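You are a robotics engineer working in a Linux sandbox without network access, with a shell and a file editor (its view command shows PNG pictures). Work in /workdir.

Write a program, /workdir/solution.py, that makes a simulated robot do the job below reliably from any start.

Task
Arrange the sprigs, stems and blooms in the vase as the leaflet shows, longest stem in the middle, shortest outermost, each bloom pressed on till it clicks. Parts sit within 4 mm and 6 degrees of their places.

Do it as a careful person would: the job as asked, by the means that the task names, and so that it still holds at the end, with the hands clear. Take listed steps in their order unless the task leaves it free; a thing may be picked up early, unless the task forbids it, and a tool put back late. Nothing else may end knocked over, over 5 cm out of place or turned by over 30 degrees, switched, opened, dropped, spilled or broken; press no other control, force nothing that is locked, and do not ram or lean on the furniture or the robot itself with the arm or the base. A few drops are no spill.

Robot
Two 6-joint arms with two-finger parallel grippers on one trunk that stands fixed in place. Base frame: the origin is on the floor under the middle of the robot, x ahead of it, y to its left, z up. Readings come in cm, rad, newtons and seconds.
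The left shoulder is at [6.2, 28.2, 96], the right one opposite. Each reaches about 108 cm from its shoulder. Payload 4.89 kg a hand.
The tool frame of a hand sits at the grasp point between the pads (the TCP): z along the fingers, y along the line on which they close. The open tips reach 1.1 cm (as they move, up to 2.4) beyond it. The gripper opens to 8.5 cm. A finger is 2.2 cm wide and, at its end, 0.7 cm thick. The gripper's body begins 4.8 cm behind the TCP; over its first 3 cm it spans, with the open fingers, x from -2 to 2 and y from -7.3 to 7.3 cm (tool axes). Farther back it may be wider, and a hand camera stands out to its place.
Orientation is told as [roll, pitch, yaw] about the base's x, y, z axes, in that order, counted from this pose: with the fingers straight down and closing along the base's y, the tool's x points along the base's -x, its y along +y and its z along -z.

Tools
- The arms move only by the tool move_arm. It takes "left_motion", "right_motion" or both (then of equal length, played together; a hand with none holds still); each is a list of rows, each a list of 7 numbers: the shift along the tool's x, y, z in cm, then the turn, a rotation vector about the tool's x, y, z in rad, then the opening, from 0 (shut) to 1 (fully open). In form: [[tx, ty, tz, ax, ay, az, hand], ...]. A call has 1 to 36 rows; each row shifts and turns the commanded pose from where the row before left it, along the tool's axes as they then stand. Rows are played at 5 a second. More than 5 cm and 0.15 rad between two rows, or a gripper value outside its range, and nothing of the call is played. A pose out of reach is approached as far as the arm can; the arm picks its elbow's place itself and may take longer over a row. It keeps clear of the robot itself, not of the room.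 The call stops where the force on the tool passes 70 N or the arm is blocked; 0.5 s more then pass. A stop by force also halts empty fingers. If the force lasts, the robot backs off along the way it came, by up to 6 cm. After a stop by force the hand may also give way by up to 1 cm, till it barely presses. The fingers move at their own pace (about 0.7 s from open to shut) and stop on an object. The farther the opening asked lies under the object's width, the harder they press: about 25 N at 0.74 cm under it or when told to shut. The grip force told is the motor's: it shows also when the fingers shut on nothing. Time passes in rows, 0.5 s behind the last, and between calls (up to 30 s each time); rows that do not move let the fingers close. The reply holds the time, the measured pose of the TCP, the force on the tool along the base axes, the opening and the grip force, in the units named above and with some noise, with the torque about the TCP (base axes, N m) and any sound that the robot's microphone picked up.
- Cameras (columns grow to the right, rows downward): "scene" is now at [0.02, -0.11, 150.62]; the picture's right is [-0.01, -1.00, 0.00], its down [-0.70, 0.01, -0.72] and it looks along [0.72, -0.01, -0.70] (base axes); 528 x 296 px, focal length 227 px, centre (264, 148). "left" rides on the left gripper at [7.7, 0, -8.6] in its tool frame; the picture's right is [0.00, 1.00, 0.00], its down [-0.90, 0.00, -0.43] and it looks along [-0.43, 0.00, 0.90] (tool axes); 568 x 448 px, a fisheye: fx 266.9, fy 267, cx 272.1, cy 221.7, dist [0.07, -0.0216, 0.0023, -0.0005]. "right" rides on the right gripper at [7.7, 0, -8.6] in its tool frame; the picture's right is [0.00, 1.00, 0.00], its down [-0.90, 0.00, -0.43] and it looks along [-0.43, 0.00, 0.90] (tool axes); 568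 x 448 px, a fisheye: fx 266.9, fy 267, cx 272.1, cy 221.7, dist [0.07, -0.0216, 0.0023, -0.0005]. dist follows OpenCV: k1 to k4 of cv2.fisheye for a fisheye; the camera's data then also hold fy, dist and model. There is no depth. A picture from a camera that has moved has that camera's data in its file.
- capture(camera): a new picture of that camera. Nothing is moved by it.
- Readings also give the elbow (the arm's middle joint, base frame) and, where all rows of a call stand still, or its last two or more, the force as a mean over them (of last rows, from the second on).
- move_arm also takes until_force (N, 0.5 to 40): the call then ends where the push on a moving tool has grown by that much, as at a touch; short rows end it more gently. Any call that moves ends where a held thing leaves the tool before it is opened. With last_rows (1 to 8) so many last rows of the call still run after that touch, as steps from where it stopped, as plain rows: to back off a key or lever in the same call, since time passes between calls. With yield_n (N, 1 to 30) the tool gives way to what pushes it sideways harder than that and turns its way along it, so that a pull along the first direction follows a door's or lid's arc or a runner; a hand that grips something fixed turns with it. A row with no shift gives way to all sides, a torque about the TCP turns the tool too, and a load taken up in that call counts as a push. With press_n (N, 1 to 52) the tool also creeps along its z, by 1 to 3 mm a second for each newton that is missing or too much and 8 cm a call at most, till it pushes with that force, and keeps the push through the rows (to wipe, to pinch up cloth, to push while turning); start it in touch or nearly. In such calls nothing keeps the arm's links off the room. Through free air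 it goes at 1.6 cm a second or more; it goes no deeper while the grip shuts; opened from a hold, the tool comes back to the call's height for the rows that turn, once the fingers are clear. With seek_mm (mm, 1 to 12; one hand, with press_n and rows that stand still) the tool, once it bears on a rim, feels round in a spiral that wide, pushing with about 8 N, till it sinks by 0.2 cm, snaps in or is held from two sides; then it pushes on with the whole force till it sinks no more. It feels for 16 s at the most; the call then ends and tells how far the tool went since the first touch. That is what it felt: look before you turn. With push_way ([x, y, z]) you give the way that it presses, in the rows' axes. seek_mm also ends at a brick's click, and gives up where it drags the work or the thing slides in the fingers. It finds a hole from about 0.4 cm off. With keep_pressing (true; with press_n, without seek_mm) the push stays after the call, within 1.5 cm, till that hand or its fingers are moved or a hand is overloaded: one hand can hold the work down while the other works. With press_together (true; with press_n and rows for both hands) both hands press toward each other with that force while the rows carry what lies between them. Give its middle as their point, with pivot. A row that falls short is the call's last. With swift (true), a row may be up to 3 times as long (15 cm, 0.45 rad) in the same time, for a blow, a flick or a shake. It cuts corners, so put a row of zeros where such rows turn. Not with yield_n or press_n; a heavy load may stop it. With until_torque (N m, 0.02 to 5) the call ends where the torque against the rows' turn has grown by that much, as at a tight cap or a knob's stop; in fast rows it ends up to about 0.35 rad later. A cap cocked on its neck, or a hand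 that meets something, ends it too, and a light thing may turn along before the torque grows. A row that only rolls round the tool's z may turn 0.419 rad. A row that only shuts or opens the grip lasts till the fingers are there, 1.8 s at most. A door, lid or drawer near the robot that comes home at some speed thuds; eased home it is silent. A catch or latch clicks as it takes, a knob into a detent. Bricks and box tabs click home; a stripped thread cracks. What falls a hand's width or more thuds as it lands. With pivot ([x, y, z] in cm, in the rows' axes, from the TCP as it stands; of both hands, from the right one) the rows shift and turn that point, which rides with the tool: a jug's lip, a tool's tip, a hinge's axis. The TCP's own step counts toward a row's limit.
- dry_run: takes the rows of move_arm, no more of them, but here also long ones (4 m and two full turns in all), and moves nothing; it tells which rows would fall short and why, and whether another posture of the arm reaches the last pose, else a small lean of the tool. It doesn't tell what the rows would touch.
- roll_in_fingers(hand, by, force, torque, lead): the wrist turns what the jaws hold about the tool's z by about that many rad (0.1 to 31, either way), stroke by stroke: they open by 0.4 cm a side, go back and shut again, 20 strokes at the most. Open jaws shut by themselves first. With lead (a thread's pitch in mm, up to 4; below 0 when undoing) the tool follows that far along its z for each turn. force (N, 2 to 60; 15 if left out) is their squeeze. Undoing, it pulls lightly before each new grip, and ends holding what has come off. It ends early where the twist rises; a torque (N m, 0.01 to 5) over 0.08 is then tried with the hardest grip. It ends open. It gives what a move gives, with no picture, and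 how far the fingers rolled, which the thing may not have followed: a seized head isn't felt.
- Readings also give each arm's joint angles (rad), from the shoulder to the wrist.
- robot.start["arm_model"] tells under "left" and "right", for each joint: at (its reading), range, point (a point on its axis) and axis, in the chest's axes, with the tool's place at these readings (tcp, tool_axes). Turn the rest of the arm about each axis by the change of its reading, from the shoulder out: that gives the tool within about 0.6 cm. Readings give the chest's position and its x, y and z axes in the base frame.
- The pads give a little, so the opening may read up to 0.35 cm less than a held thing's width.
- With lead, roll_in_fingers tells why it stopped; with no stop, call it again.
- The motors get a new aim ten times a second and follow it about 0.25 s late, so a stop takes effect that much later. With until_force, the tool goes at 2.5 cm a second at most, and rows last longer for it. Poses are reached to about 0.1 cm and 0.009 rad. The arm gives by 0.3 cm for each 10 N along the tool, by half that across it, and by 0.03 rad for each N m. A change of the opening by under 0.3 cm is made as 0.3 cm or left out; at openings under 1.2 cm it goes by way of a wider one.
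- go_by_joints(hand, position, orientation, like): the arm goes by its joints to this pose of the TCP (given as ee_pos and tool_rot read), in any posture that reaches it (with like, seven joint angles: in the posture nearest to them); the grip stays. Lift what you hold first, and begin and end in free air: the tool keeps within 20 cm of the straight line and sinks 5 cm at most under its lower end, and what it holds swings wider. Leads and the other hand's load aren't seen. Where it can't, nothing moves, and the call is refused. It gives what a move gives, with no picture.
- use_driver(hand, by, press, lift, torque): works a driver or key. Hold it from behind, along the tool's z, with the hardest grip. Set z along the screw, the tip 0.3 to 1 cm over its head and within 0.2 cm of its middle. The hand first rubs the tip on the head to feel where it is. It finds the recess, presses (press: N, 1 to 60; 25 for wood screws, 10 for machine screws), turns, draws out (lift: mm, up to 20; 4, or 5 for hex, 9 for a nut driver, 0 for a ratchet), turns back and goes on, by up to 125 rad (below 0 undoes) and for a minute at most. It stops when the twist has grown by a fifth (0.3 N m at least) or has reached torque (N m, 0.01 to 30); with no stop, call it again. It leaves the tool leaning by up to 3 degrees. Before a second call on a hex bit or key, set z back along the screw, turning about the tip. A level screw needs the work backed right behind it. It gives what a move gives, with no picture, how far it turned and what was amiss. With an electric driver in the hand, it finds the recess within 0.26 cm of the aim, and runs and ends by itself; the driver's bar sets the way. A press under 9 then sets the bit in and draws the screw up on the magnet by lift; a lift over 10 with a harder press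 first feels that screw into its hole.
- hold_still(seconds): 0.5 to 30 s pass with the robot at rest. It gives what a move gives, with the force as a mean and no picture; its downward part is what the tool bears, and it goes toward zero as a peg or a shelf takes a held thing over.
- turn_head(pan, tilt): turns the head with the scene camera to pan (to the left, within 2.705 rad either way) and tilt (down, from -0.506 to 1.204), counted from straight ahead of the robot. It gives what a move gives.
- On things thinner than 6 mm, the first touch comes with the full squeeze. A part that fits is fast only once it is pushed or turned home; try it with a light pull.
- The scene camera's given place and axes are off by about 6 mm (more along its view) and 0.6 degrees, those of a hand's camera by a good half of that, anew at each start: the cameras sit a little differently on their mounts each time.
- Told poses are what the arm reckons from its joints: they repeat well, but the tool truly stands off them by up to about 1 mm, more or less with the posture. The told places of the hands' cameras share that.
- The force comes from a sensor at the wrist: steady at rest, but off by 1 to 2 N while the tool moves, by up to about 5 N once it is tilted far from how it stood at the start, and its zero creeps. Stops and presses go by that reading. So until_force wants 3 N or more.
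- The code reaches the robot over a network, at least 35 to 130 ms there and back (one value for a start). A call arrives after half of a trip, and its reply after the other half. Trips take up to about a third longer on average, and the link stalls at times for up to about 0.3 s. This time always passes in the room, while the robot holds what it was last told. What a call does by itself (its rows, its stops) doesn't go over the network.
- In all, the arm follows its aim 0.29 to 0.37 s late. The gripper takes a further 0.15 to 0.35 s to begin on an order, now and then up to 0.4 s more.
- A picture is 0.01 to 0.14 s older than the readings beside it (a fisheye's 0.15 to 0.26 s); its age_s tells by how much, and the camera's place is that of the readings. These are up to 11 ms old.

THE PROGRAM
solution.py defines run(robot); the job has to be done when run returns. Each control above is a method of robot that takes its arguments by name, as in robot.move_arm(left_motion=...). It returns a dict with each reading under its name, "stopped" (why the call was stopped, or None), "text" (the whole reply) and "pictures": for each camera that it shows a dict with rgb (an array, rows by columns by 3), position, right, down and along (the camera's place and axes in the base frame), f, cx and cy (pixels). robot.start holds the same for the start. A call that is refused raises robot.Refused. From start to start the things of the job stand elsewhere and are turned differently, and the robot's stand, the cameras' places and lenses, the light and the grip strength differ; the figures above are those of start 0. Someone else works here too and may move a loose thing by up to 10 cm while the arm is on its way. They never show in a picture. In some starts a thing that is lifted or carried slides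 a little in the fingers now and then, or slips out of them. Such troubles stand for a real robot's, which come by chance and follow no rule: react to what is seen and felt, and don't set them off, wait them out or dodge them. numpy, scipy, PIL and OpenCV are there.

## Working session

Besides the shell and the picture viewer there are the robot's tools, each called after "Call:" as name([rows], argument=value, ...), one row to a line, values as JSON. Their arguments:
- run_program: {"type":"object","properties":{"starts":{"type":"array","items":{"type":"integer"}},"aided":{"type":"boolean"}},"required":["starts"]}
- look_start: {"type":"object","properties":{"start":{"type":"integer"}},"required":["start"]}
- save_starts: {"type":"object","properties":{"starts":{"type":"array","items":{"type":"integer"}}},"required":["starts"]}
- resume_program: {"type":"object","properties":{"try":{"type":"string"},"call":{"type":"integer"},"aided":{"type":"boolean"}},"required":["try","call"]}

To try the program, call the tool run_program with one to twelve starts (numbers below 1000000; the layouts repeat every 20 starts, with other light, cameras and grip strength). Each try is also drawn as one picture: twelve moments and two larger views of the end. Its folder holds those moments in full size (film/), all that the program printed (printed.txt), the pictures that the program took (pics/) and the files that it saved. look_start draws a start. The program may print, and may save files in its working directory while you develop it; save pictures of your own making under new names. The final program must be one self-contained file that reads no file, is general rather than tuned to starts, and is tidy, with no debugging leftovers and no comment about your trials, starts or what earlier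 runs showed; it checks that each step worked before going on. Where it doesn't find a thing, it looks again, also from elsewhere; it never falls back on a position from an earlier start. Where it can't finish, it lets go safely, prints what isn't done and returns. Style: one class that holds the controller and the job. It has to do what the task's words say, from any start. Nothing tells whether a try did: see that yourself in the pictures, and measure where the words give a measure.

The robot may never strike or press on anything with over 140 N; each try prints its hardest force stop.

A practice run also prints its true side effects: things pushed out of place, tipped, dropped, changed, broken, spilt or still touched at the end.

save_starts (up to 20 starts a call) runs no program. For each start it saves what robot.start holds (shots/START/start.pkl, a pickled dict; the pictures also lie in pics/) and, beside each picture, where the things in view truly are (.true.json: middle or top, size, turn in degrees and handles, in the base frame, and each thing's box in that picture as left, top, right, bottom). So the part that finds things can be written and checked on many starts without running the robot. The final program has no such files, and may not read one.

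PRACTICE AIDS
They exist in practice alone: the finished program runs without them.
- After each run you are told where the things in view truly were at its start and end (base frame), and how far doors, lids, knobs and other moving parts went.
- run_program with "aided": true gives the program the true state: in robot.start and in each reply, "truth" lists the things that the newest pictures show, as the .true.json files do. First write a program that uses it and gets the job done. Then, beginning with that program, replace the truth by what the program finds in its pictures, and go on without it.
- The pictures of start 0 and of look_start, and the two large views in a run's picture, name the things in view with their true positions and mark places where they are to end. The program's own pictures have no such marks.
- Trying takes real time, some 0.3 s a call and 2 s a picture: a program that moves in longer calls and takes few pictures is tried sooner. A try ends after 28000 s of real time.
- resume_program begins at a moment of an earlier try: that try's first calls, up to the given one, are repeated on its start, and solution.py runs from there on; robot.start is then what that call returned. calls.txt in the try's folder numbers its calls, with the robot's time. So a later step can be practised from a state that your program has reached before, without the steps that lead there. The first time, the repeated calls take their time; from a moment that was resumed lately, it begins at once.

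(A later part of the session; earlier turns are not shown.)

```bash
cd /workdir; cat src/00_head* src/10_init* src/20_arms*
```

```text
"""Arranges sprigs, stems and blooms in the vase as the leaflet shows.

Lengths are in cm and angles in rad. A pose is a 4 x 4 matrix in the base frame.
A part is a line: its foot, and the axis that points up once it stands in the vase.
"""
from types import SimpleNamespace

import cv2
import numpy as np
from scipy import ndimage
from scipy.optimize import least_squares
from scipy.spatial import cKDTree
from scipy.spatial.transform import Rotation

HANDS = ("left", "right")
OTHER = {"left": "right", "right": "left"}
AHEAD, LEFT, UP = np.eye(3)

# The arm (right one; the left is its mirror image) and the gripper.
SHOULDER = np.array([6.0, -42.0, 96.0])
UPPER_ARM, FOREARM, WRIST_SIDE, WRIST_AHEAD, TOOL = 42.5, 39.2, 13.4, 10.0, 24.2
JOINT_LOW = np.array([-1.2, -1.0, 0.22, -0.9, 0.4, -3.0])
JOINT_HIGH = np.array([1.4, 1.85, 2.6, 4.5, 2.74, 3.0])
PARKED = np.array([-0.1, -0.1, 1.75, 1.85, 1.57, -0.1])
FULL_GAP = 8.5
MARGIN = 1.8
ROW_SHIFT, ROW_TURN = 4.7, 0.143
JAW_PLAY, IDLE_GAP = 1.4, 1.9
APPROACH, LIFT, HOVER = 5.5, 5.0, 1.5
HAND_OVER_COST = 2.0
TOUCH_FORCE, ROD_FORCE, PRESS_FORCE, PUSH_FORCE = 3.3, 6.0, 19.0, 33.0
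NUDGE_GAP, NUDGE_RUN = 3.4, 1.8

# The kit.
USUAL_TABLE, TALLEST, LYING = 75.0, 12.0, 6.0
VASE_HALF = np.array([10.0, 3.8, 3.25])
HOLES = np.array([[x, 1.8, 0] for x in (-8, -4, 0, 4, 8)] + [[x, -2.2, 0] for x in (-6, 0, 6)])
HOLE_DEPTH, SOCKET = 4.0, 0.8
LEAN = 0.06  # how far a stem can lean in its hole
STROKES = {"sprig": 2.6, "stem": 2.4, "bloom": SOCKET}  # how far the hand brings a part in
BOARD_TOP = 0.9
ROD_RADIUS, PIN = 0.25, 0.9
STALK = 6.4
LENGTHS = {"sprig": 10.9, "bloom": 3.8, "short": 11.3, "medium": 14.3, "long": 17.3}
CUP = np.array([[1.25, 1.68, 1.82, 2.1, 2.45, 2.9, 3.25, 3.6, 3.75],  # a bloom's heights and radii
                [0.7, 1.88, 2.1, 2.28, 2.33, 2.26, 2.05, 1.63, 1.2]]).T
CUP_MIDDLE, CUP_RADIUS, NECK_RADIUS = 2.55, 2.43, 0.425
UPRIGHT = 0.28  # how far off its place a bloom may be left
COLOURS = {  # hue and its tolerance in degrees, least saturation
    "green": (130, 50, 0.22), "red": (0, 10, 0.5), "orange": (18, 12, 0.52),
    "yellow": (42, 18, 0.52), "pink": (-20, 20, 0.3), "purple": (-93, 20, 0.3)}
LEAFLET = [  # the leaflet's steps in their order: kind, name and hole
    ("sprig", "sprig", 6), ("sprig", "sprig", 5), ("sprig", "sprig", 7),
    ("stem", "short", 0), ("stem", "short", 4), ("bloom", "pink", 0), ("bloom", "red", 4),
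    ("stem", "medium", 1), ("stem", "medium", 3), ("bloom", "yellow", 1), ("bloom", "purple", 3),
    ("stem", "long", 2), ("bloom", "orange", 2)]
WORKPLACE = np.array([[54.0, -56.0], [122.0, 68.0]])


def unit(v):
    return v / np.maximum(np.linalg.norm(v, axis=-1, keepdims=True), 1e-12)


def pose(rotation=np.eye(3), position=np.zeros(3)):
    rotation, position = np.asarray(rotation), np.asarray(position)
    result = np.zeros(np.broadcast_shapes(rotation.shape[:-2], position.shape[:-1]) + (4, 4))
    result[..., :3, :3], result[..., :3, 3], result[..., 3, 3] = rotation, position, 1
    return result


def carry(frame, points):
    """Points given in a frame (or in each of several), seen from outside it."""
    moved = np.atleast_2d(points) @ np.swapaxes(frame[..., :3, :3], -1, -2) + frame[..., None, :3, 3]
    return moved[..., 0, :] if np.ndim(points) == 1 else moved


def shifted(frame, by):
    return pose(frame[..., :3, :3], frame[..., :3, 3] + by)


def turn(vector):
    return Rotation.from_rotvec(vector).as_matrix()


def swing(start, end):
    """The least rotation that takes one direction into another."""
    normal = np.cross(start, end)
    return turn(unit(normal) * np.arctan2(np.linalg.norm(normal), start @ end))


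def angle(a, b):
    return np.arccos(np.clip(np.sum(a * b, axis=-1), -1, 1))


def line_frame(foot, axis):
    """A pose with its origin at the foot and its z along the axis."""
    side = unit(np.cross(UP if abs(axis[2]) < 0.9 else AHEAD, axis))
    return pose(np.c_[side, np.cross(axis, side), axis], foot)


def combinations(*values):
    return [grid.ravel() for grid in np.meshgrid(*values, indexing="ij")]


def distances(a, b):
    squares = (a * a).sum(-1)[..., :, None] + (b * b).sum(-1)[..., None, :] - 2 * a @ np.swapaxes(b, -1, -2)
    return np.sqrt(np.maximum(squares, 0))


class FlowerArranger:
    """The controller of both arms, their cameras, and the job."""

    def __init__(self, robot):
        self.robot = robot
        self.state = robot.start
        self.random = np.random.default_rng(0)
        self.opening = {hand: min(self.gap(hand) / FULL_GAP, 1.0) for hand in HANDS}
        self.held = dict.fromkeys(HANDS)
        self.lens = {hand: robot.start["pictures"][hand] for hand in HANDS}
        self.mount = {hand: np.linalg.inv(self.tool(hand)) @ self.told_frame(self.lens[hand]) for hand in HANDS}
        self.lens_fix = {hand: np.eye(4) for hand in HANDS}
        self.table = USUAL_TABLE
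        self.unexplored = TALLEST
        self.leaflet = self.leaflet_box(pose(position=[90, 5, self.table]), 60)
        self.vase = None
        self.boards = {}
        self.clicked = False
        self.parts = [SimpleNamespace(kind=kind, name=name, hole=hole, length=LENGTHS.get(name, LENGTHS["bloom"]),
                                      frame=None, in_hand=None, last_seen=None, placed=False, clicked=False,
                                      upright=False, by_leaves=False)
                      for kind, name, hole in LEAFLET]

    # ---------------------------------------------------------------- the things' shapes

    @staticmethod
    def part_balls(part, frame):
        """Balls that cover a part."""
        if part.kind == "bloom":
            around = np.arange(10) * np.pi / 5
            balls = [(1.45 * np.cos(a), 1.45 * np.sin(a), 2.65, 1.02) for a in around]
            balls += [(0, 0, 0.4, 0.45), (0, 0, 1.1, 0.55), (0, 0, 2.5, 1.3)]
        elif part.kind == "sprig":
            balls = [(0, 0, height, 0.3) for height in np.arange(0.25, STALK, 0.5)]
            balls += [(0, 0, 7.2, 0.9), (0, 0, 8.6, 1.9), (0, 0, 9.8, 1.3)]
        else:
            balls = [(0, 0, height, 0.32) for height in np.linspace(0.25, part.length - 0.25, int(part.length / 0.6))]
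        balls = np.array(balls, float)
        return np.c_[carry(frame, balls[:, :3]), balls[:, 3]]

    def stem_of(self, bloom):
        return next(part for part in self.parts if part.kind == "stem" and part.hole == bloom.hole)

    def mouth_of(self, part):
        """A part's frame as it is about to go into its hole or onto its stem."""
        height = self.stem_of(part).length - HOLE_DEPTH if part.kind == "bloom" else 0
        return self.vase @ pose(position=HOLES[part.hole] + height * UP)

    def place_of(self, part):
        return shifted(self.mouth_of(part), -(SOCKET if part.kind == "bloom" else HOLE_DEPTH) * UP)

    def over_table(self, points):
        """How far points lie inside the stretch of the table that the boards mark out."""
        blooms, stems = (self.boards[name][0][0][:3, 3] for name in ("blooms", "stems"))
        x, y = points[..., 0], points[..., 1]
        return np.min([x - blooms[0] + 11, y - blooms[1] + 13, stems[1] + 13 - y], axis=0)

    @staticmethod
    def leaflet_box(foot, half_width=21.0):
        """A box that covers the leaflet, which leans back from the middle of its foot along that pose's x."""
        half = np.array([9.0, half_width, 14.3])
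        return foot @ pose(turn(0.35 * LEFT)) @ pose(position=half * [1, 0, 1]), half

    def boxes(self):
        """The leaflet, the boards with their rails, and the vase as boxes: poses and half sizes."""
        boxes = [self.leaflet] + [box for board in self.boards.values() for box in board]
        if self.vase is not None:
            boxes.append((shifted(self.vase, -VASE_HALF[2] * UP), VASE_HALF))
        return boxes

    # ---------------------------------------------------------------- the arms' geometry

    @staticmethod
    def forward(hand, joints):
        """For rows of joint angles: the tool's poses, and balls (x, y, z, radius) that cover the links."""
        q = np.atleast_2d(joints).T[..., None]
        out = np.cos(q[0]) * AHEAD + np.sin(q[0]) * LEFT
        side = np.cross(UP, out)

        def leaning(by):
            return np.sin(by) * out + np.cos(by) * UP

        elbow = SHOULDER + UPPER_ARM * leaning(q[1])
        wrist = elbow + FOREARM * leaning(q[1] + q[2])
        pitch = q[1] + q[2] - q[3]
        link = leaning(pitch + np.pi / 2)
        knee = wrist + WRIST_SIDE * side
        z = np.cos(q[4]) * side - np.sin(q[4]) * leaning(pitch)
        x = -np.cos(q[5]) * link - np.sin(q[5]) * np.cross(z, link)
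        tool = pose(np.stack([x, np.cross(z, x), z], -1), knee + WRIST_AHEAD * link + TOOL * z)
        balls = [(elbow + (wrist - elbow) * t, 6.5 - 1.5 * t) for t in np.linspace(0, 1, 9)]
        balls += [(elbow + 13.8 * side, 8.0), (wrist + 6 * side, 4.8), (knee, 5.0),
                  (knee - 3.5 * link, 4.8), (knee + 5 * link, 4.6)]
        links = np.stack([np.c_[centre, np.full(len(centre), radius)] for centre, radius in balls], 1)
        if hand == "left":
            mirror = np.array([1.0, -1.0, 1.0, 1.0])
            return tool * mirror * mirror[:, None], links * mirror
        return tool, links

    @staticmethod
    def inverse(hand, tools):
        """The joint angles for each pose of the tool, NaN where it is out of reach."""
        tools = np.reshape(tools, (-1, 4, 4))
        if hand == "left":
            mirror = np.array([1.0, -1.0, 1.0, 1.0])
            tools = tools * mirror * mirror[:, None]
        x, z = tools[:, :3, 0], tools[:, :3, 2]
        centre = tools[:, :3, 3] - TOOL * z - SHOULDER
        with np.errstate(invalid="ignore"):
            base = np.arctan2(centre[:, 1], centre[:, 0]) - np.arcsin(WRIST_SIDE / np.hypot(*centre[:, :2].T))
            out = np.c_[np.cos(base), np.sin(base), 0 * base]
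            pitch = np.arctan2(-(z * out).sum(1), -z[:, 2])
            link = np.cos(pitch)[:, None] * out - np.sin(pitch)[:, None] * UP
            wrist = centre - WRIST_AHEAD * link
            far, high = (wrist * out).sum(1), wrist[:, 2]
            elbow = np.arccos((far ** 2 + high ** 2 - UPPER_ARM ** 2 - FOREARM ** 2) / (2 * UPPER_ARM * FOREARM))
            lift = np.arctan2(far, high) - np.arctan2(FOREARM * np.sin(elbow), UPPER_ARM + FOREARM * np.cos(elbow))
            roll = np.arctan2((x * np.cross(link, z)).sum(1), -(x * link).sum(1))
            joints = np.c_[base, lift, elbow, lift + elbow - pitch, angle(z, np.cross(UP, out)), roll]
            joints[~np.all((joints > JOINT_LOW) & (joints < JOINT_HIGH), axis=1)] = np.nan
        return joints

    @staticmethod
    def strain(joints):
        """How far postures are from an easy one."""
        return np.abs(joints - PARKED) @ [0, 0, 0.1, 0.3, 0.3, 0.15]

    @staticmethod
    def tip_reach(gap):
        """How far the finger tips lie beyond the TCP."""
        return np.sqrt(5.72 ** 2 - (gap / 2 - 0.55) ** 2) - 3.32

    def hand_balls(self, gap):
        """Balls in the tool's frame that cover the gripper and, as the last four, its camera."""
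        tip, pad = self.tip_reach(gap), gap / 2
        finger = [(0.75, pad + 0.37, tip - 0.35, 0.38), (0.25, pad + 0.37, tip - 0.35, 0.38)]
        finger += [(0.45, pad + 0.68, tip - back, 0.7) for back in (1.3, 2.3, 3.3)]
        finger += [(0.5, pad + 0.9, tip - 4.6, 1.0), (0.8, pad / 2 + 1.2, tip / 2 - 5.7, 1.15),
                   (0.0, 2.0, -7.2, 2.4), (0.9, 0.0, -6.1, 1.4)]
        finger += map(tuple, np.linspace((0.55, pad + 2.3, tip - 5.1, 1.08), (0.75, 5.9, -7.3, 1.35), 5))
        balls = {(sx * x, sy * y, z, radius) for x, y, z, radius in finger for sx in (-1, 1) for sy in (-1, 1)}
        body = [(0, 0, z, radius) for z, radius in ((-11.2, 4.1), (-15, 4.2), (-19.5, 4.6), (-24.2, 5), (-27.7, 4.8))]
        body += [(-4.3, y, z, 1.8) for y in (-0.9, 0.9) for z in (-9.5, -11.5)] + [(5, 0, -11.8, 1.8)]
        camera = [(x, y, z, 2.0) for x, z in ((7.4, -10.4), (9.2, -9.5)) for y in (-1, 1)]
        return np.array(sorted(balls) + body + camera)

    def arm_balls(self, hand, joints, gap=None, load=True):
        """For rows of joint angles: all balls of the arm, the hand and, if asked, what it holds."""
        tools, links = self.forward(hand, joints)
        local = self.hand_balls(self.gap(hand) if gap is None else gap)
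        if load and self.held[hand]:
            local = np.vstack([self.part_balls(self.held[hand], self.held[hand].in_hand), local])
        radii = np.broadcast_to(local[:, 3:], (len(tools), len(local), 1))
        return np.concatenate([links, np.concatenate([carry(tools, local[:, :3]), radii], -1)], 1)

    # ---------------------------------------------------------------- clearances

    @staticmethod
    def between(balls, others):
        """The least distance between two sets of balls, for each row of sets."""
        if not others.shape[-2]:
            return np.full(len(balls), np.inf)
        balls, others = balls.astype(np.float32), others.astype(np.float32)
        others = np.broadcast_to(others, (len(balls),) + others.shape[-2:])
        least = []
        for first in range(0, len(balls), 64):
            a, b = balls[first:first + 64], others[first:first + 64]
            origin = a[:, -1:, :3]
            gaps = distances(a[..., :3] - origin, b[..., :3] - origin) - a[..., 3, None] - b[:, None, :, 3]
            least.append(gaps.min((1, 2)))
        return np.concatenate(least) if least else np.zeros(0)

    @staticmethod
    def from_box(balls, frame, half):
        beyond = np.abs(carry(np.linalg.inv(frame), balls[..., :3])) - half
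        return np.linalg.norm(np.maximum(beyond, 0), axis=-1) + np.minimum(beyond.max(-1), 0) - balls[..., 3]

    def from_fixtures(self, balls):
        """The distance from the boxes, and from the table or the unexplored space over it."""
        gaps = balls[..., 2] - self.table - self.unexplored - balls[..., 3]
        for frame, half in self.boxes():
            gaps = np.minimum(gaps, self.from_box(balls, frame, half))
        return gaps.min(-1)

    def standing_balls(self, without=()):
        """The balls of all parts whose places are known and that no hand holds."""
        balls = [self.part_balls(part, part.frame) for part in self.parts
                 if part.frame is not None and not any(part is skipped for skipped in without)]
        return np.vstack(balls + [np.zeros((0, 4))])

    def from_things(self, balls, without=()):
        return np.minimum(self.from_fixtures(balls), self.between(balls, self.standing_balls(without)))

    def room(self, postures):
        """The clearance of both arms (rows of 2 x 6 angles) from the things and from each other."""
        balls = []
        for index, hand in enumerate(HANDS):
            still = not np.ptp(postures[:, index], axis=0).any()
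            balls.append(self.arm_balls(hand, postures[:1 if still else None, index]))
        gaps = [np.minimum(self.from_things(arm), (arm[:, -40:, 0] - 20).min(1)) for arm in balls]
        for index, hand in enumerate(HANDS):
            if self.held[hand]:
                gaps[index] = np.minimum(gaps[index], MARGIN + self.over_table(balls[index][:, 20]))
        gaps.append(self.between(*sorted(balls, key=len, reverse=True)) - 0.5)
        return np.stack(np.broadcast_arrays(*gaps), 1)

    # ---------------------------------------------------------------- moving

    def tool(self, hand):
        rotation = Rotation.from_euler("xyz", self.state[hand + "_tool_rot"]).as_matrix()
        return pose(rotation * [-1, 1, -1], self.state[hand + "_ee_pos"])

    def joints(self, hand):
        return np.delete(self.state[hand + "_joint angles"], 2)

    def gap(self, hand):
        return self.state[hand + "_finger_gap"]

    def rows(self, hand, tools):
        """Rows that lead from the present pose through the given ones."""
        path = np.concatenate([[self.tool(hand)], tools])
        steps = np.linalg.inv(path[:-1]) @ path[1:]
        turns = Rotation.from_matrix(steps[:, :3, :3]).as_rotvec()
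        return np.c_[steps[:, :3, 3], turns, np.full(len(steps), self.opening[hand])].tolist()

    def play(self, motions, rest=0, **options):
        """Plays rows for one or both hands. Tells whether they ran without a stop."""
        motions = {hand: rows + [[0.0] * 6 + [self.opening[hand]]] * rest for hand, rows in motions.items()}
        for first in range(0, max(map(len, motions.values())), 36):
            self.state = self.robot.move_arm(
                **{hand + "_motion": rows[first:first + 36] for hand, rows in motions.items()}, **options)
            heard = [line for line in self.state["text"].splitlines() if line.startswith("heard")]
            self.clicked |= any("snap" in line or "click" in line for line in heard)
            if self.state["stopped"]:
                return False
        return True

    def straight(self, hand, goal, step=ROW_SHIFT):
        """Evenly spaced poses on the straight way from the tool to a goal."""
        start = self.tool(hand)
        shift = goal[:3, 3] - start[:3, 3]
        twist = Rotation.from_matrix(goal[:3, :3] @ start[:3, :3].T).as_rotvec()
        count = int(max(np.linalg.norm(shift) / step, np.linalg.norm(twist) / ROW_TURN)) + 1
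        share = np.arange(1, count + 1)[:, None] / count
        return pose(turn(share * twist) @ start[:3, :3], start[:3, 3] + share * shift)

    def slide(self, hand, goal, step=ROW_SHIFT, rest=0, **options):
        return self.play({hand: self.rows(hand, self.straight(hand, goal, step))}, rest, **options)

    def settle(self, hand, goal, point=np.zeros(3)):
        """Brings a point of the tool exactly to where a near goal has it. Tells whether it got there.

        The arm leaves out very small steps, so each correction goes by way of a short rise.
        """
        free = self.slide(hand, goal, 0.7, rest=1)
        for corrections_left in range(5, -1, -1):
            off = carry(goal, point) - carry(self.tool(hand), point)
            log('   settle', off)
            if not free or not corrections_left or np.linalg.norm(off[:2]) < 0.045:
                break
            free = self.play({hand: self.rows(hand, shifted(self.tool(hand), 0.7 * off + [0.35 * UP, 0 * UP]))}, rest=1)
        return free and np.linalg.norm(off) < 0.3

    def set_gap(self, hand, gap):
        opening = float(np.clip(gap / FULL_GAP, 0, 1))
        if opening != self.opening[hand]:
            self.opening[hand] = opening
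            self.play({hand: []}, rest=1)

    def spaced(self, start, end, fineness=1):
        """Postures on the line between two, as far apart as a row may go."""
        share = np.linspace(0, 1, 25)
        line = start + share[:, None, None] * (end - start)
        cost = np.abs(np.diff(line, axis=0)).max((1, 2)) / 0.2
        for index, hand in enumerate(HANDS):
            tools = self.forward(hand, line[:, index])[0]
            steps = np.linalg.inv(tools[:-1]) @ tools[1:]
            cost = np.maximum(cost, np.linalg.norm(steps[:, :3, 3], axis=1) / ROW_SHIFT)
            cost = np.maximum(cost, Rotation.from_matrix(steps[:, :3, :3]).magnitude() / ROW_TURN)
        total = np.r_[0, np.cumsum(cost + 1e-9)]
        marks = np.linspace(0, total[-1], int(total[-1] * fineness) + 2)[1:]
        return start + np.interp(marks, total, share)[:, None, None] * (end - start)

    def route(self, start, goal, effort):
        """Corner postures of a free way for both arms, or None. An arm that is at its goal stays there."""
        ends = np.array([start, goal])
        end_room = self.room(ends)
        moving = np.abs(goal - start).max(1) > 1e-6

        def free_part(a, b):
            line = self.spaced(a, b, 3)
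            away = np.abs(line[:, None] - ends).max(3)
            away = np.concatenate([away, away.max(2, keepdims=True)], 2)
            needed = np.minimum(MARGIN, (end_room - 0.15 + 4 * away).min(1))
            fine = np.all(self.room(line) >= needed, axis=1)
            return line if fine.all() else line[:fine.argmin()]

        def free(a, b):
            line = free_part(a, b)
            return len(line) > 0 and np.allclose(line[-1], b)

        if free(start, goal):
            return [goal]
        trees = [[[end]] + [[end, step] for step in self.retreats(end, moving) if free(end, step)] for end in ends]
        joined = sorted(((a, b) for a in trees[0] for b in trees[1]),
                        key=lambda pair: np.abs(np.diff(pair[0] + pair[1][::-1], axis=0)).max((1, 2)).sum())
        way = next((a + b[::-1] for a, b in joined if free(a[-1], b[-1])), None)
        for attempt in range(effort):
            if way:
                break
            mix = self.random.dirichlet([0.6, 0.6, 0.6], 2)
            aim = mix[:, :1] * start + mix[:, 1:2] * goal + mix[:, 2:] * PARKED + self.random.normal(0, 0.25, (2, 6))
            aim = np.where(moving[:, None], np.clip(aim, JOINT_LOW + 0.1, JOINT_HIGH - 0.1), start)
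            grown = {}
            for side in (attempt % 2, 1 - attempt % 2):
                branch = min(trees[side], key=lambda way: np.abs(way[-1] - aim).sum())
                line = free_part(branch[-1], aim)
                if len(line) < 2:
                    break
                grown[side] = branch + [line[-1]]
                trees[side].append(grown[side])
                if len(grown) == 2 and np.allclose(line[-1], aim):
                    way = grown[0] + grown[1][-2::-1]
                aim = line[-1]
        if not way:
            return None
        corners, at = [], 0
        while at < len(way) - 1:
            at = next(later for later in range(len(way) - 1, at, -1) if later == at + 1 or free(way[at], way[later]))
            corners.append(way[at])
        return corners

    def retreats(self, posture, moving):
        """Postures with the moving hands drawn back or raised."""
        options = []
        for back, rise in ((0, 7), (6, 0), (5, 9), (12, 3), (9, 17), (20, 10)):
            option = posture.copy()
            for index in np.flatnonzero(moving):
                tool = self.backed(self.forward(HANDS[index], posture[index])[0][0], back)
                tries = self.inverse(HANDS[index], shifted(tool, rise * UP - np.outer((0, 3, 6, 10), AHEAD)))
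                option[index] = next((joints for joints in tries if np.isfinite(joints[0])), option[index])
            if np.any(option != posture):
                options.append(option)
        return options

    def travel(self, goals, rest=1, effort=400):
        """Brings one or both hands to joint angles by a free way. Tells whether they got there."""
        start = np.array([self.joints(hand) for hand in HANDS])
        goal = np.array([goals.get(hand, start[index]) for index, hand in enumerate(HANDS)])
        corners = self.route(start, goal, effort)
        if corners is None:
            return False
        legs = [self.spaced(a, b) for a, b in zip([start] + corners, corners)]
        line = np.concatenate([np.concatenate([leg, leg[-1:]]) for leg in legs])[:-1]
        tools = {hand: self.forward(hand, line[:, index])[0] for index, hand in enumerate(HANDS) if hand in goals}
        if not self.play({hand: self.rows(hand, way) for hand, way in tools.items()}, rest):
            return False
        return all(np.linalg.norm(self.tool(hand)[:3, 3] - way[-1, :3, 3]) < 1 for hand, way in tools.items())

    def park(self, hand):
        """Takes a hand out of the way."""
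        return np.abs(self.joints(hand) - PARKED).max() < 0.45 or self.travel({hand: PARKED})

    def bring(self, hand, joints):
        """Brings one hand to joint angles with the other one out of the way."""
        self.park(OTHER[hand])
        return self.travel({hand: joints}, rest=2)
```

```bash
cd /workdir; cat src/30_cam* src/40_vase* src/45_boards*
```

```text
    # ---------------------------------------------------------------- cameras

    @staticmethod
    def told_frame(picture):
        axes = Rotation.from_matrix(np.c_[picture["right"], picture["down"], picture["along"]])
        return pose(axes.as_matrix(), picture["position"])

    @staticmethod
    def lens_pixels(lens, local):
        """Where points given in a fisheye camera's frame appear in its picture."""
        off_axis = np.hypot(local[..., 0], local[..., 1]) + 1e-9
        theta = np.minimum(np.arctan2(off_axis, local[..., 2]), 1.5)
        scale = theta * np.polyval([*lens["dist"][::-1], 1], theta ** 2) / off_axis
        return local[..., :2] * scale[..., None] * [lens["f"], lens["fy"]] + [lens["cx"], lens["cy"]]

    def pixels(self, view, points):
        return self.lens_pixels(view.lens, (points - view.frame[:3, 3]) @ view.frame[:3, :3])

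    @staticmethod
    def rays(view, pixels):
        lens = view.lens
        flat = (pixels - np.array([lens["cx"], lens["cy"]])) / [lens["f"], lens["fy"]]
        radius = theta = np.linalg.norm(flat, axis=-1, keepdims=True)
        for _ in range(6):
            theta = radius / np.polyval([*lens["dist"][::-1], 1], theta ** 2)
        return np.concatenate([unit(flat) * np.sin(theta), np.cos(theta)], -1) @ view.frame[:3, :3].T

    def sample(self, view, image, points):
        """The values of an image of this view at a two-dimensional array of points."""
        at = self.pixels(view, points).astype(np.float32)
        return cv2.remap(image, at[..., 0], at[..., 1], cv2.INTER_LINEAR)

    def take(self, hand):
        """A new picture of a hand's camera, with neutral things made grey."""
        picture = self.robot.capture(camera=hand)["pictures"][hand]
        return self.make_view(hand, picture)

    def make_view(self, hand, picture):
        rgb = picture["rgb"].astype(np.float32)
        brightest = rgb.max(-1)
        neutral = rgb[(brightest > 60) & (brightest < 245) & (rgb.min(-1) > 0.72 * brightest)]
        if len(neutral):
            rgb /= np.median(neutral / neutral.mean(-1, keepdims=True), axis=0)
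        told = self.told_frame(picture)
        return SimpleNamespace(
            hand=hand, lens=picture, rgb=rgb, told=told, frame=told @ self.lens_fix[hand],
            green=rgb @ np.float32([-0.6, 1, -0.4]), labels=self.label(rgb), outside={},
            robot=np.vstack([self.arm_balls(hand, self.joints(hand), load=False)[0, :-4], self.screen(OTHER[hand])]))

    def screen(self, hand):
        """The balls with which an arm blocks the other hand's sight; the slit between shut fingers counts as closed."""
        return self.arm_balls(hand, self.joints(hand), self.gap(hand) * (self.gap(hand) > 1), load=False)[0]

    @staticmethod
    def label(rgb):
        """Each pixel's index in COLOURS, or -1."""
        hue, saturation, value = np.moveaxis(cv2.cvtColor(cv2.GaussianBlur(rgb, (0, 0), 0.8), cv2.COLOR_RGB2HSV), -1, 0)
        hues, tolerances, saturations = np.float32(list(COLOURS.values())).T
        off = np.abs((hue[..., None] - hues + 180) % 360 - 180)
        nearest = off.argmin(-1)
        fits = (off.min(-1) < tolerances[nearest]) & (saturation > saturations[nearest]) & (saturation * value > 9)
        return np.where(fits, nearest, -1).astype(np.int8)

    def boxed_off(self, eyes, points):
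        """For each eye and each point: whether a board or the vase lies between them."""
        hidden = np.zeros(eyes.shape[:-1] + points.shape[:-1], bool)
        for frame, half in self.boxes()[1:]:
            start = carry(np.linalg.inv(frame), eyes)[..., None, :]
            way = carry(np.linalg.inv(frame), points) - start + 1e-9
            near, far = np.sort([(side * (half - 0.15) - start) / way for side in (-1, 1)], axis=0)
            hidden = hidden | (near.max(-1).clip(0) < far.min(-1).clip(max=1))
        return hidden

    @staticmethod
    def blocked(eyes, points, balls):
        """For each eye and each point: whether one of the balls lies between them."""
        sight = points - eyes[..., None, :]
        far = np.linalg.norm(sight, axis=-1)[..., None]
        centres = balls[..., :3] - eyes[..., None, :]
        along = (sight / far) @ np.swapaxes(centres, -1, -2)
        reach = (centres ** 2).sum(-1) - balls[..., 3] ** 2
        return np.any((along > 0) & (along < far) & (along ** 2 > reach[..., None, :]), -1)

    @staticmethod
    def in_picture(lens, at, border=6):
        height, width = lens["rgb"].shape[:2]
        inside = np.all((at > border) & (at < [width - border, height - border]), -1)
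        return inside & (np.linalg.norm(at - [lens["cx"], lens["cy"]], axis=-1) < 1.1 * lens["f"] - border)

    def open_to(self, view, points):
        """Which points lie in the picture and are hidden neither by the robot nor by a box."""
        eye, seen = view.frame[:3, 3], self.in_picture(view.lens, self.pixels(view, points))
        seen[seen] = ~self.blocked(eye, points[seen], view.robot) & ~self.boxed_off(eye, points[seen])
        return seen

    def viewpoints(self, hand, points, elevations, ranges, without):
        """Free postures from which a hand's camera faces the points, the camera's places, and the share in sight."""
        azimuth, elevation, far, aside, roll = combinations(
            np.radians(np.arange(0, 360, 15)), np.radians(elevations), ranges, (0.05, 0.4),
            np.radians([-120, -90, -60, -30, 0, 30, 60, 90, 120, 180]))
        sight = -np.c_[np.cos(elevation) * np.cos(azimuth), np.cos(elevation) * np.sin(azimuth), np.sin(elevation)]
        right = np.c_[np.sin(azimuth), -np.cos(azimuth), 0 * azimuth]
        axes = np.stack([right, np.cross(sight, right), sight], -1)
        axes = axes @ turn(np.outer(roll, UP)) @ turn(np.outer(-aside, AHEAD))
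        cameras = pose(axes, points.mean(0) - far[:, None] * sight)
        joints = self.inverse(hand, cameras @ np.linalg.inv(self.mount[hand] @ self.lens_fix[hand]))
        keep = np.all((joints > JOINT_LOW + 0.12) & (joints < JOINT_HIGH - 0.12), axis=1)
        joints, cameras = joints[keep], cameras[keep]
        own, eyes, other = self.arm_balls(hand, joints), cameras[:, :3, 3], OTHER[hand]
        lens = self.lens[hand]
        seen = self.in_picture(lens, self.lens_pixels(lens, carry(np.linalg.inv(cameras), points)), 25)
        seen &= ~self.blocked(eyes, points, own[:, :-4] + [0, 0, 0, 0.15])
        seen &= ~self.blocked(eyes, points, self.screen(other))
        seen &= ~self.blocked(eyes, points, self.standing_balls(without))
        seen &= ~self.boxed_off(eyes, points)
        keep = seen.mean(1) >= 0.5
        keep[keep] = np.minimum(self.from_things(own[keep]),
                                self.between(own[keep], self.arm_balls(other, self.joints(other))[0]) - 0.5) > MARGIN + 0.4
        return joints[keep], eyes[keep], seen[keep].mean(1)

    def look(self, hand, points, count, elevations, ranges, axis=None, without=(), apart=0.9, beside=()):
        """Pictures of the points from several sides, or sides of an axis, other than those of the views beside."""
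        joints, eyes, seen = self.viewpoints(hand, points, elevations, ranges, without)
        middle = points.mean(0)
        cost = 6 * (1 - seen) + 0.05 * np.linalg.norm(eyes - middle, axis=1) + self.strain(joints)
        cost += self.random.uniform(0, 0.3, len(cost))
        flatten = np.eye(3)
        if axis is not None:
            endwise = np.abs(unit(eyes - middle) @ axis)
            cost += np.where(endwise < 0.85, 2 * endwise ** 2, np.inf)
            flatten -= np.outer(axis, axis)
        sights, views = unit((eyes - middle) @ flatten), []
        for _ in range(count + 6):
            if len(views) == count or not np.isfinite(cost).any():
                break
            total = cost + 0.5 * np.abs(joints - self.joints(hand)).max(1)
            for view in [*beside, *views]:
                sine = np.linalg.norm(np.cross(sights, unit((view.frame[:3, 3] - middle) @ flatten)), axis=1)
                total += 6 * np.maximum(apart - np.arcsin(sine.clip(0, 1)), 0)
            best = total.argmin()
            if self.travel({hand: joints[best]}, rest=2, effort=50):
                views.append(self.take(hand))
                cost += np.maximum(1 - np.abs(joints[:, 5] - joints[best, 5]), 0) * (count > 3)
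            else:
                cost += 3 * np.maximum(1 - angle(unit(eyes - middle), unit(eyes[best] - middle)) / 0.8, 0)
            cost[np.abs(joints - joints[best]).max(1) < 0.3] = np.inf
        return views

    def look_round(self, points, elevations, ranges, without):
        """Gives views of upright things from several sides: first those of the nearer hand, then those of both."""
        views = []
        for hand in sorted(HANDS, key=lambda hand: np.linalg.norm(self.tool(hand)[:3, 3] - points[0])):
            self.park(OTHER[hand])
            views += self.look(hand, points, 2, elevations, ranges, axis=UP, without=without, apart=1.1, beside=views)
            yield views

    # ---------------------------------------------------------------- finding the vase

    def ring_match(self, view, middle, half, cell):
        """How well each spot of a level square looks like a ringed hole, and the spots' offsets."""
        size = int(0.88 / cell)
        radius = np.hypot(*np.meshgrid(*[np.arange(-size, size + 1) * cell] * 2))
        ring = 1 - 0.8 * np.clip((0.31 - radius) / cell + 0.5, 0, 1)
        ring -= 0.6 * np.clip((0.07 - np.abs(radius - 0.58)) / cell + 0.5, 0, 1)
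        blur = 0.0028 * np.linalg.norm(middle - view.frame[:3, 3]) / cell
        ring = cv2.GaussianBlur(ring.astype(np.float32), (0, 0), blur, borderType=cv2.BORDER_REPLICATE)
        offsets = np.arange(-int(half / cell) - size, int(half / cell) + size + 1) * cell
        x, y = np.meshgrid(offsets, offsets, indexing="ij")
        patch = self.sample(view, view.rgb[..., 0], middle + np.stack([x, y, 0 * x], -1))
        mean = cv2.blur(patch, ring.shape)
        contrast = np.sqrt(np.maximum(cv2.blur(patch * patch, ring.shape) - mean * mean, 0)) / (mean + 20)
        match = cv2.matchTemplate(patch, ring, cv2.TM_CCOEFF_NORMED)
        return match * np.minimum(contrast[size:-size, size:-size] / 0.06, 1), offsets[size:-size]

    def spot_vase(self, view, middle, half, rises=(0.0,)):
        """The best fit of the hole pattern in a level square, or so far above it: its score and the top's pose."""
        match, offsets = self.ring_match(view, middle, half, 0.12)
        peaks = np.argwhere((match == ndimage.maximum_filter(match, 15)) & (match > 0.45))
        peaks = peaks[np.argsort(-match[tuple(peaks.T)])[:16]]
        merit = ndimage.maximum_filter(match, 3).clip(0) ** 2
        turns = turn(np.outer(np.radians(np.arange(0, 360, 1.5)), UP))
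        eye, best = view.frame[:3, 3], (0.0, None)
        for rise in rises if len(peaks) else ():
            scale = (eye[2] - middle[2]) / (eye[2] - middle[2] - rise)
            patterns = (HOLES @ np.swapaxes(turns, 1, 2))[..., :2] * scale / 0.12
            centres = peaks[:, None, None] - patterns
            cells = np.rint(centres[:, :, :, None] + patterns[:, None]).astype(int).clip(0, len(match) - 1)
            scores = merit[cells[..., 0], cells[..., 1]].sum(-1)
            at = np.unravel_index(scores.argmax(), scores.shape)
            if scores[at] > best[0]:
                seeming = middle + np.r_[offsets[0] + 0.12 * centres[at], 0]
                best = scores[at], pose(turns[at[1]], eye + (seeming - eye) / scale)
        return best

    def ring_pixels(self, view, vase, half=0.5):
        """The indices and the exact pixels of the open holes that a view shows."""
        indices, found = [], []
        places = carry(vase, HOLES)
        for index in np.flatnonzero(self.open_to(view, places + (self.vase - vase)[2, 3] * UP)):
            match, offsets = self.ring_match(view, places[index], half, 0.04)
            peak = np.array(np.unravel_index(match.argmax(), match.shape))
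            if match.max() > 0.8 and 0 < peak.min() and peak.max() < len(match) - 1:
                lines = np.array([match[peak[0] - 1:peak[0] + 2, peak[1]], match[peak[0], peak[1] - 1:peak[1] + 2]])
                fine = (lines @ [0.5, 0, -0.5]) / (lines @ [1, -2, 1])
                indices.append(index)
                found.append(self.pixels(view, places[index] + np.r_[offsets[peak] + 0.04 * fine, 0]))
        return indices, np.reshape(found, (-1, 2))

    def calibrate(self, views):
        """Finds how the cameras truly sit on the hands, and the vase, from views of its holes."""
        sightings = []
        for view in views:
            score, vase = self.spot_vase(view, self.vase[:3, 3], 13, np.arange(-1.5, 1.6, 0.3))
            if score > 2.2:
                sightings.append((view, *self.ring_pixels(view, vase)))
        sightings = [sighting for sighting in sightings if len(sighting[1]) >= 4]
        if any(sum(view.hand == hand for view, _, _ in sightings) < 3 for hand in HANDS):
            return False

        def unpack(x):
            fixes = {hand: pose(turn(fix[3:]), fix[:3]) for hand, fix in zip(HANDS, x[4:16].reshape(2, 6))}
            return self.vase @ pose(turn(x[3] * UP), x[:3]), fixes

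        def misfit(x):
            vase, fixes = unpack(x)
            errors = []
            for view, indices, found in sightings:
                places = carry(vase, HOLES[indices]) + x[16:] * (0.5 if view.hand == "left" else -0.5)
                errors.append(self.lens_pixels(view.lens, carry(np.linalg.inv(view.told @ fixes[view.hand]), places)) - found)
            return np.concatenate(errors).ravel()

        spread = np.r_[[5.0] * 4, ([0.4] * 3 + [0.007] * 3) * 2, [0.05] * 3]
        x = least_squares(lambda x: np.r_[misfit(x), 0.3 * x / spread], np.zeros(19), loss="soft_l1").x
        if np.median(np.abs(misfit(x))) > 0.5:
            return False
        self.vase, self.lens_fix = unpack(x)
        self.table = self.vase[2, 3] - 2 * VASE_HALF[2]
        for view in views:
            view.frame = view.told @ self.lens_fix[view.hand]
        return True

    def find_vase(self):
        """Looks for the vase from above, and calibrates the cameras on it."""
        top = self.table + 2 * VASE_HALF[2]
        for hand, x, y in (("left", 78, 6), ("right", 74, -8), ("left", 76, 24), ("right", 76, -26), ("left", 90, 4)):
            middle = np.array([x, y, top])
            for view in self.look(hand, middle[None], 1, (70, 85), (30,)):
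                score, vase = self.spot_vase(view, middle, 24, np.arange(-8, 8, 0.4))
                if score < 4.2:
                    continue
                self.vase, self.table = vase, vase[2, 3] - 2 * VASE_HALF[2]
                views = []
                for side in (hand, OTHER[hand]):
                    self.park(OTHER[side])
                    views += self.look(side, carry(vase, HOLES), 4, (50, 65, 80), (19, 24), apart=0.7)
                if self.calibrate(views):
                    return views
                self.vase, self.table = None, top - 2 * VASE_HALF[2]
            self.park(hand)
        return None

    # ---------------------------------------------------------------- finding the boards and the leaflet

    def edge_map(self, views, height, cell):
        """The workplace from above at some height: bright against its surroundings above zero, dark below."""
        x, y = np.meshgrid(*[np.arange(*span, cell) for span in WORKPLACE.T], indexing="ij")
        points = np.stack([x, y, 0 * x + self.table + height], -1)
        total, count = 0, 0.5
        for view in views:
            light = np.log(self.sample(view, view.rgb.mean(-1), points) + 15)
            seen = np.linalg.norm(points - view.frame[:3, 3], axis=-1) < 55
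            seen &= self.sample(view, np.float32(view.labels >= 0), points) == 0
            seen[seen] = self.open_to(view, points[seen])
            around = [cv2.GaussianBlur(np.float32(image), (0, 0), 0.9 / cell) for image in (light * seen, seen)]
            total = total + seen * np.clip((light - around[0] / (around[1] + 1e-3)) / 0.12, -1, 1)
            count = count + seen
        return np.float32(total / count), points

    @staticmethod
    def fit_edges(edges, points, allowed, inside, degrees):
        """The pose of a bright shape on an edge map, or None; `inside` tells how deep in the shape points lie."""
        cell = points[1, 0, 0] - points[0, 0, 0]
        offsets = np.arange(-int(27 / cell), int(27 / cell) + 1) * cell
        grid = np.stack(np.meshgrid(offsets, offsets, [0.0], indexing="ij"), -1)[:, :, 0]
        best = (0.38, None)
        for rotation in turn(np.outer(np.radians(degrees), UP)):
            depth = inside(grid @ rotation)
            kernel = np.float32(depth * np.exp(-depth ** 2 / 0.4))
            scores = allowed * cv2.filter2D(edges, -1, kernel / np.abs(kernel).sum(), borderType=cv2.BORDER_CONSTANT)
            if scores.max() > best[0]:
                best = scores.max(), pose(rotation, points[np.unravel_index(scores.argmax(), scores.shape)])
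        log('   edges', round(best[0], 2), best[1] is not None and best[1][:3, 3])
        return best[1]

    def spot_boards(self, views):
        """Finds the stems' cradle left of the vase and the blooms' board right of it, if the views show them."""
        edges, points = self.edge_map(views, BOARD_TOP, 0.25)
        for name, side, half, rails in (
                ("stems", 1, (10, 12), [((x, 0, 0.8), (0.45, 11.5, 0.8)) for x in (-4, 4)]),
                ("blooms", -1, (11, 12), [((7.5, 0, 1.1), (1.35, 11.15, 1.1))])):
            top = self.fit_edges(edges, points, side * (points[..., 1] - self.vase[1, 3]) > 0,
                                 lambda at: (half - np.abs(at[..., :2])).min(-1), range(-45, 46))
            if top is not None:
                shapes = [((0, 0, -BOARD_TOP / 2), (*half, BOARD_TOP / 2))] + rails
                self.boards[name] = [(top @ pose(position=centre), np.array(size)) for centre, size in shapes]
        return len(self.boards) == 2

    def spot_leaflet(self, views):
        """Finds the foot of the leaflet behind the vase, if the views show it."""
        edges, points = self.edge_map(views, 0.2, 0.4)
        for frame, half in self.boxes()[1:]:
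            edges[self.from_box(np.insert(points, 3, 2.0, -1), frame, half) < 0] = 0
        foot = self.fit_edges(
            edges, points, (points[..., 0] > self.vase[0, 3]) & (np.abs(points[..., 1] - self.vase[1, 3]) < 25),
            lambda at: np.select([np.abs(at[..., 1]) < 21, np.abs(at[..., 1]) < 26], [at[..., 0], -at[..., 0]], 9),
            range(-30, 31))
        if foot is not None:
            self.leaflet = self.leaflet_box(foot)
        return foot is not None

    def follow_vase(self, views):
        """Finds the vase by its outline if it has been moved, also when it is full."""
        vase, self.vase = self.vase, None
        edges, points = self.edge_map(views, 2 * VASE_HALF[2], 0.25)
        yaw = np.degrees(np.arctan2(vase[1, 0], vase[0, 0]))
        top = self.fit_edges(edges, points, np.linalg.norm(points - vase[:3, 3], axis=-1) < 18,
                             lambda at: (VASE_HALF[:2] - np.abs(at[..., :2])).min(-1), yaw + np.arange(-60, 61))
        self.vase = vase
        if top is not None and np.linalg.norm(carry(top, HOLES) - carry(vase, HOLES), axis=1).max() > 0.5:
            self.move_vase(top)

    def move_vase(self, top):
        """Takes note of a new pose of the vase, which all placed parts share."""
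        for part in self.parts:
            if part.placed:
                part.frame = top @ np.linalg.inv(self.vase) @ part.frame
        self.vase = top

    def refine_vase(self, views, hole):
        """Corrects the vase's pose by its open holes. Tells whether the views show it where it is expected."""
        filled = {part.hole for part in self.parts if part.placed}
        sightings = [(view, index, pixel) for view in views
                     for index, pixel in zip(*self.ring_pixels(view, self.vase, 0.6)) if index not in filled]
        if len({id(view) for view, _, _ in sightings}) < 2 or all(index != hole for _, index, _ in sightings):
            return False

        def moved(x):
            return self.vase @ pose(turn(x[3] * UP), x[:3])

        def misfit(x):
            errors = [(self.pixels(view, carry(moved(x), HOLES[index])) - pixel) * (1 if index == hole else 0.4)
                      for view, index, pixel in sightings]
            return np.r_[np.ravel(errors), 0.3 * x / [0.3, 0.3, 0.1, 0.02]]

        fit = least_squares(misfit, np.zeros(4), loss="soft_l1")
        log('   vase', fit.x, len(sightings), np.abs(fit.fun).max())
        self.move_vase(moved(fit.x))
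        return True
```

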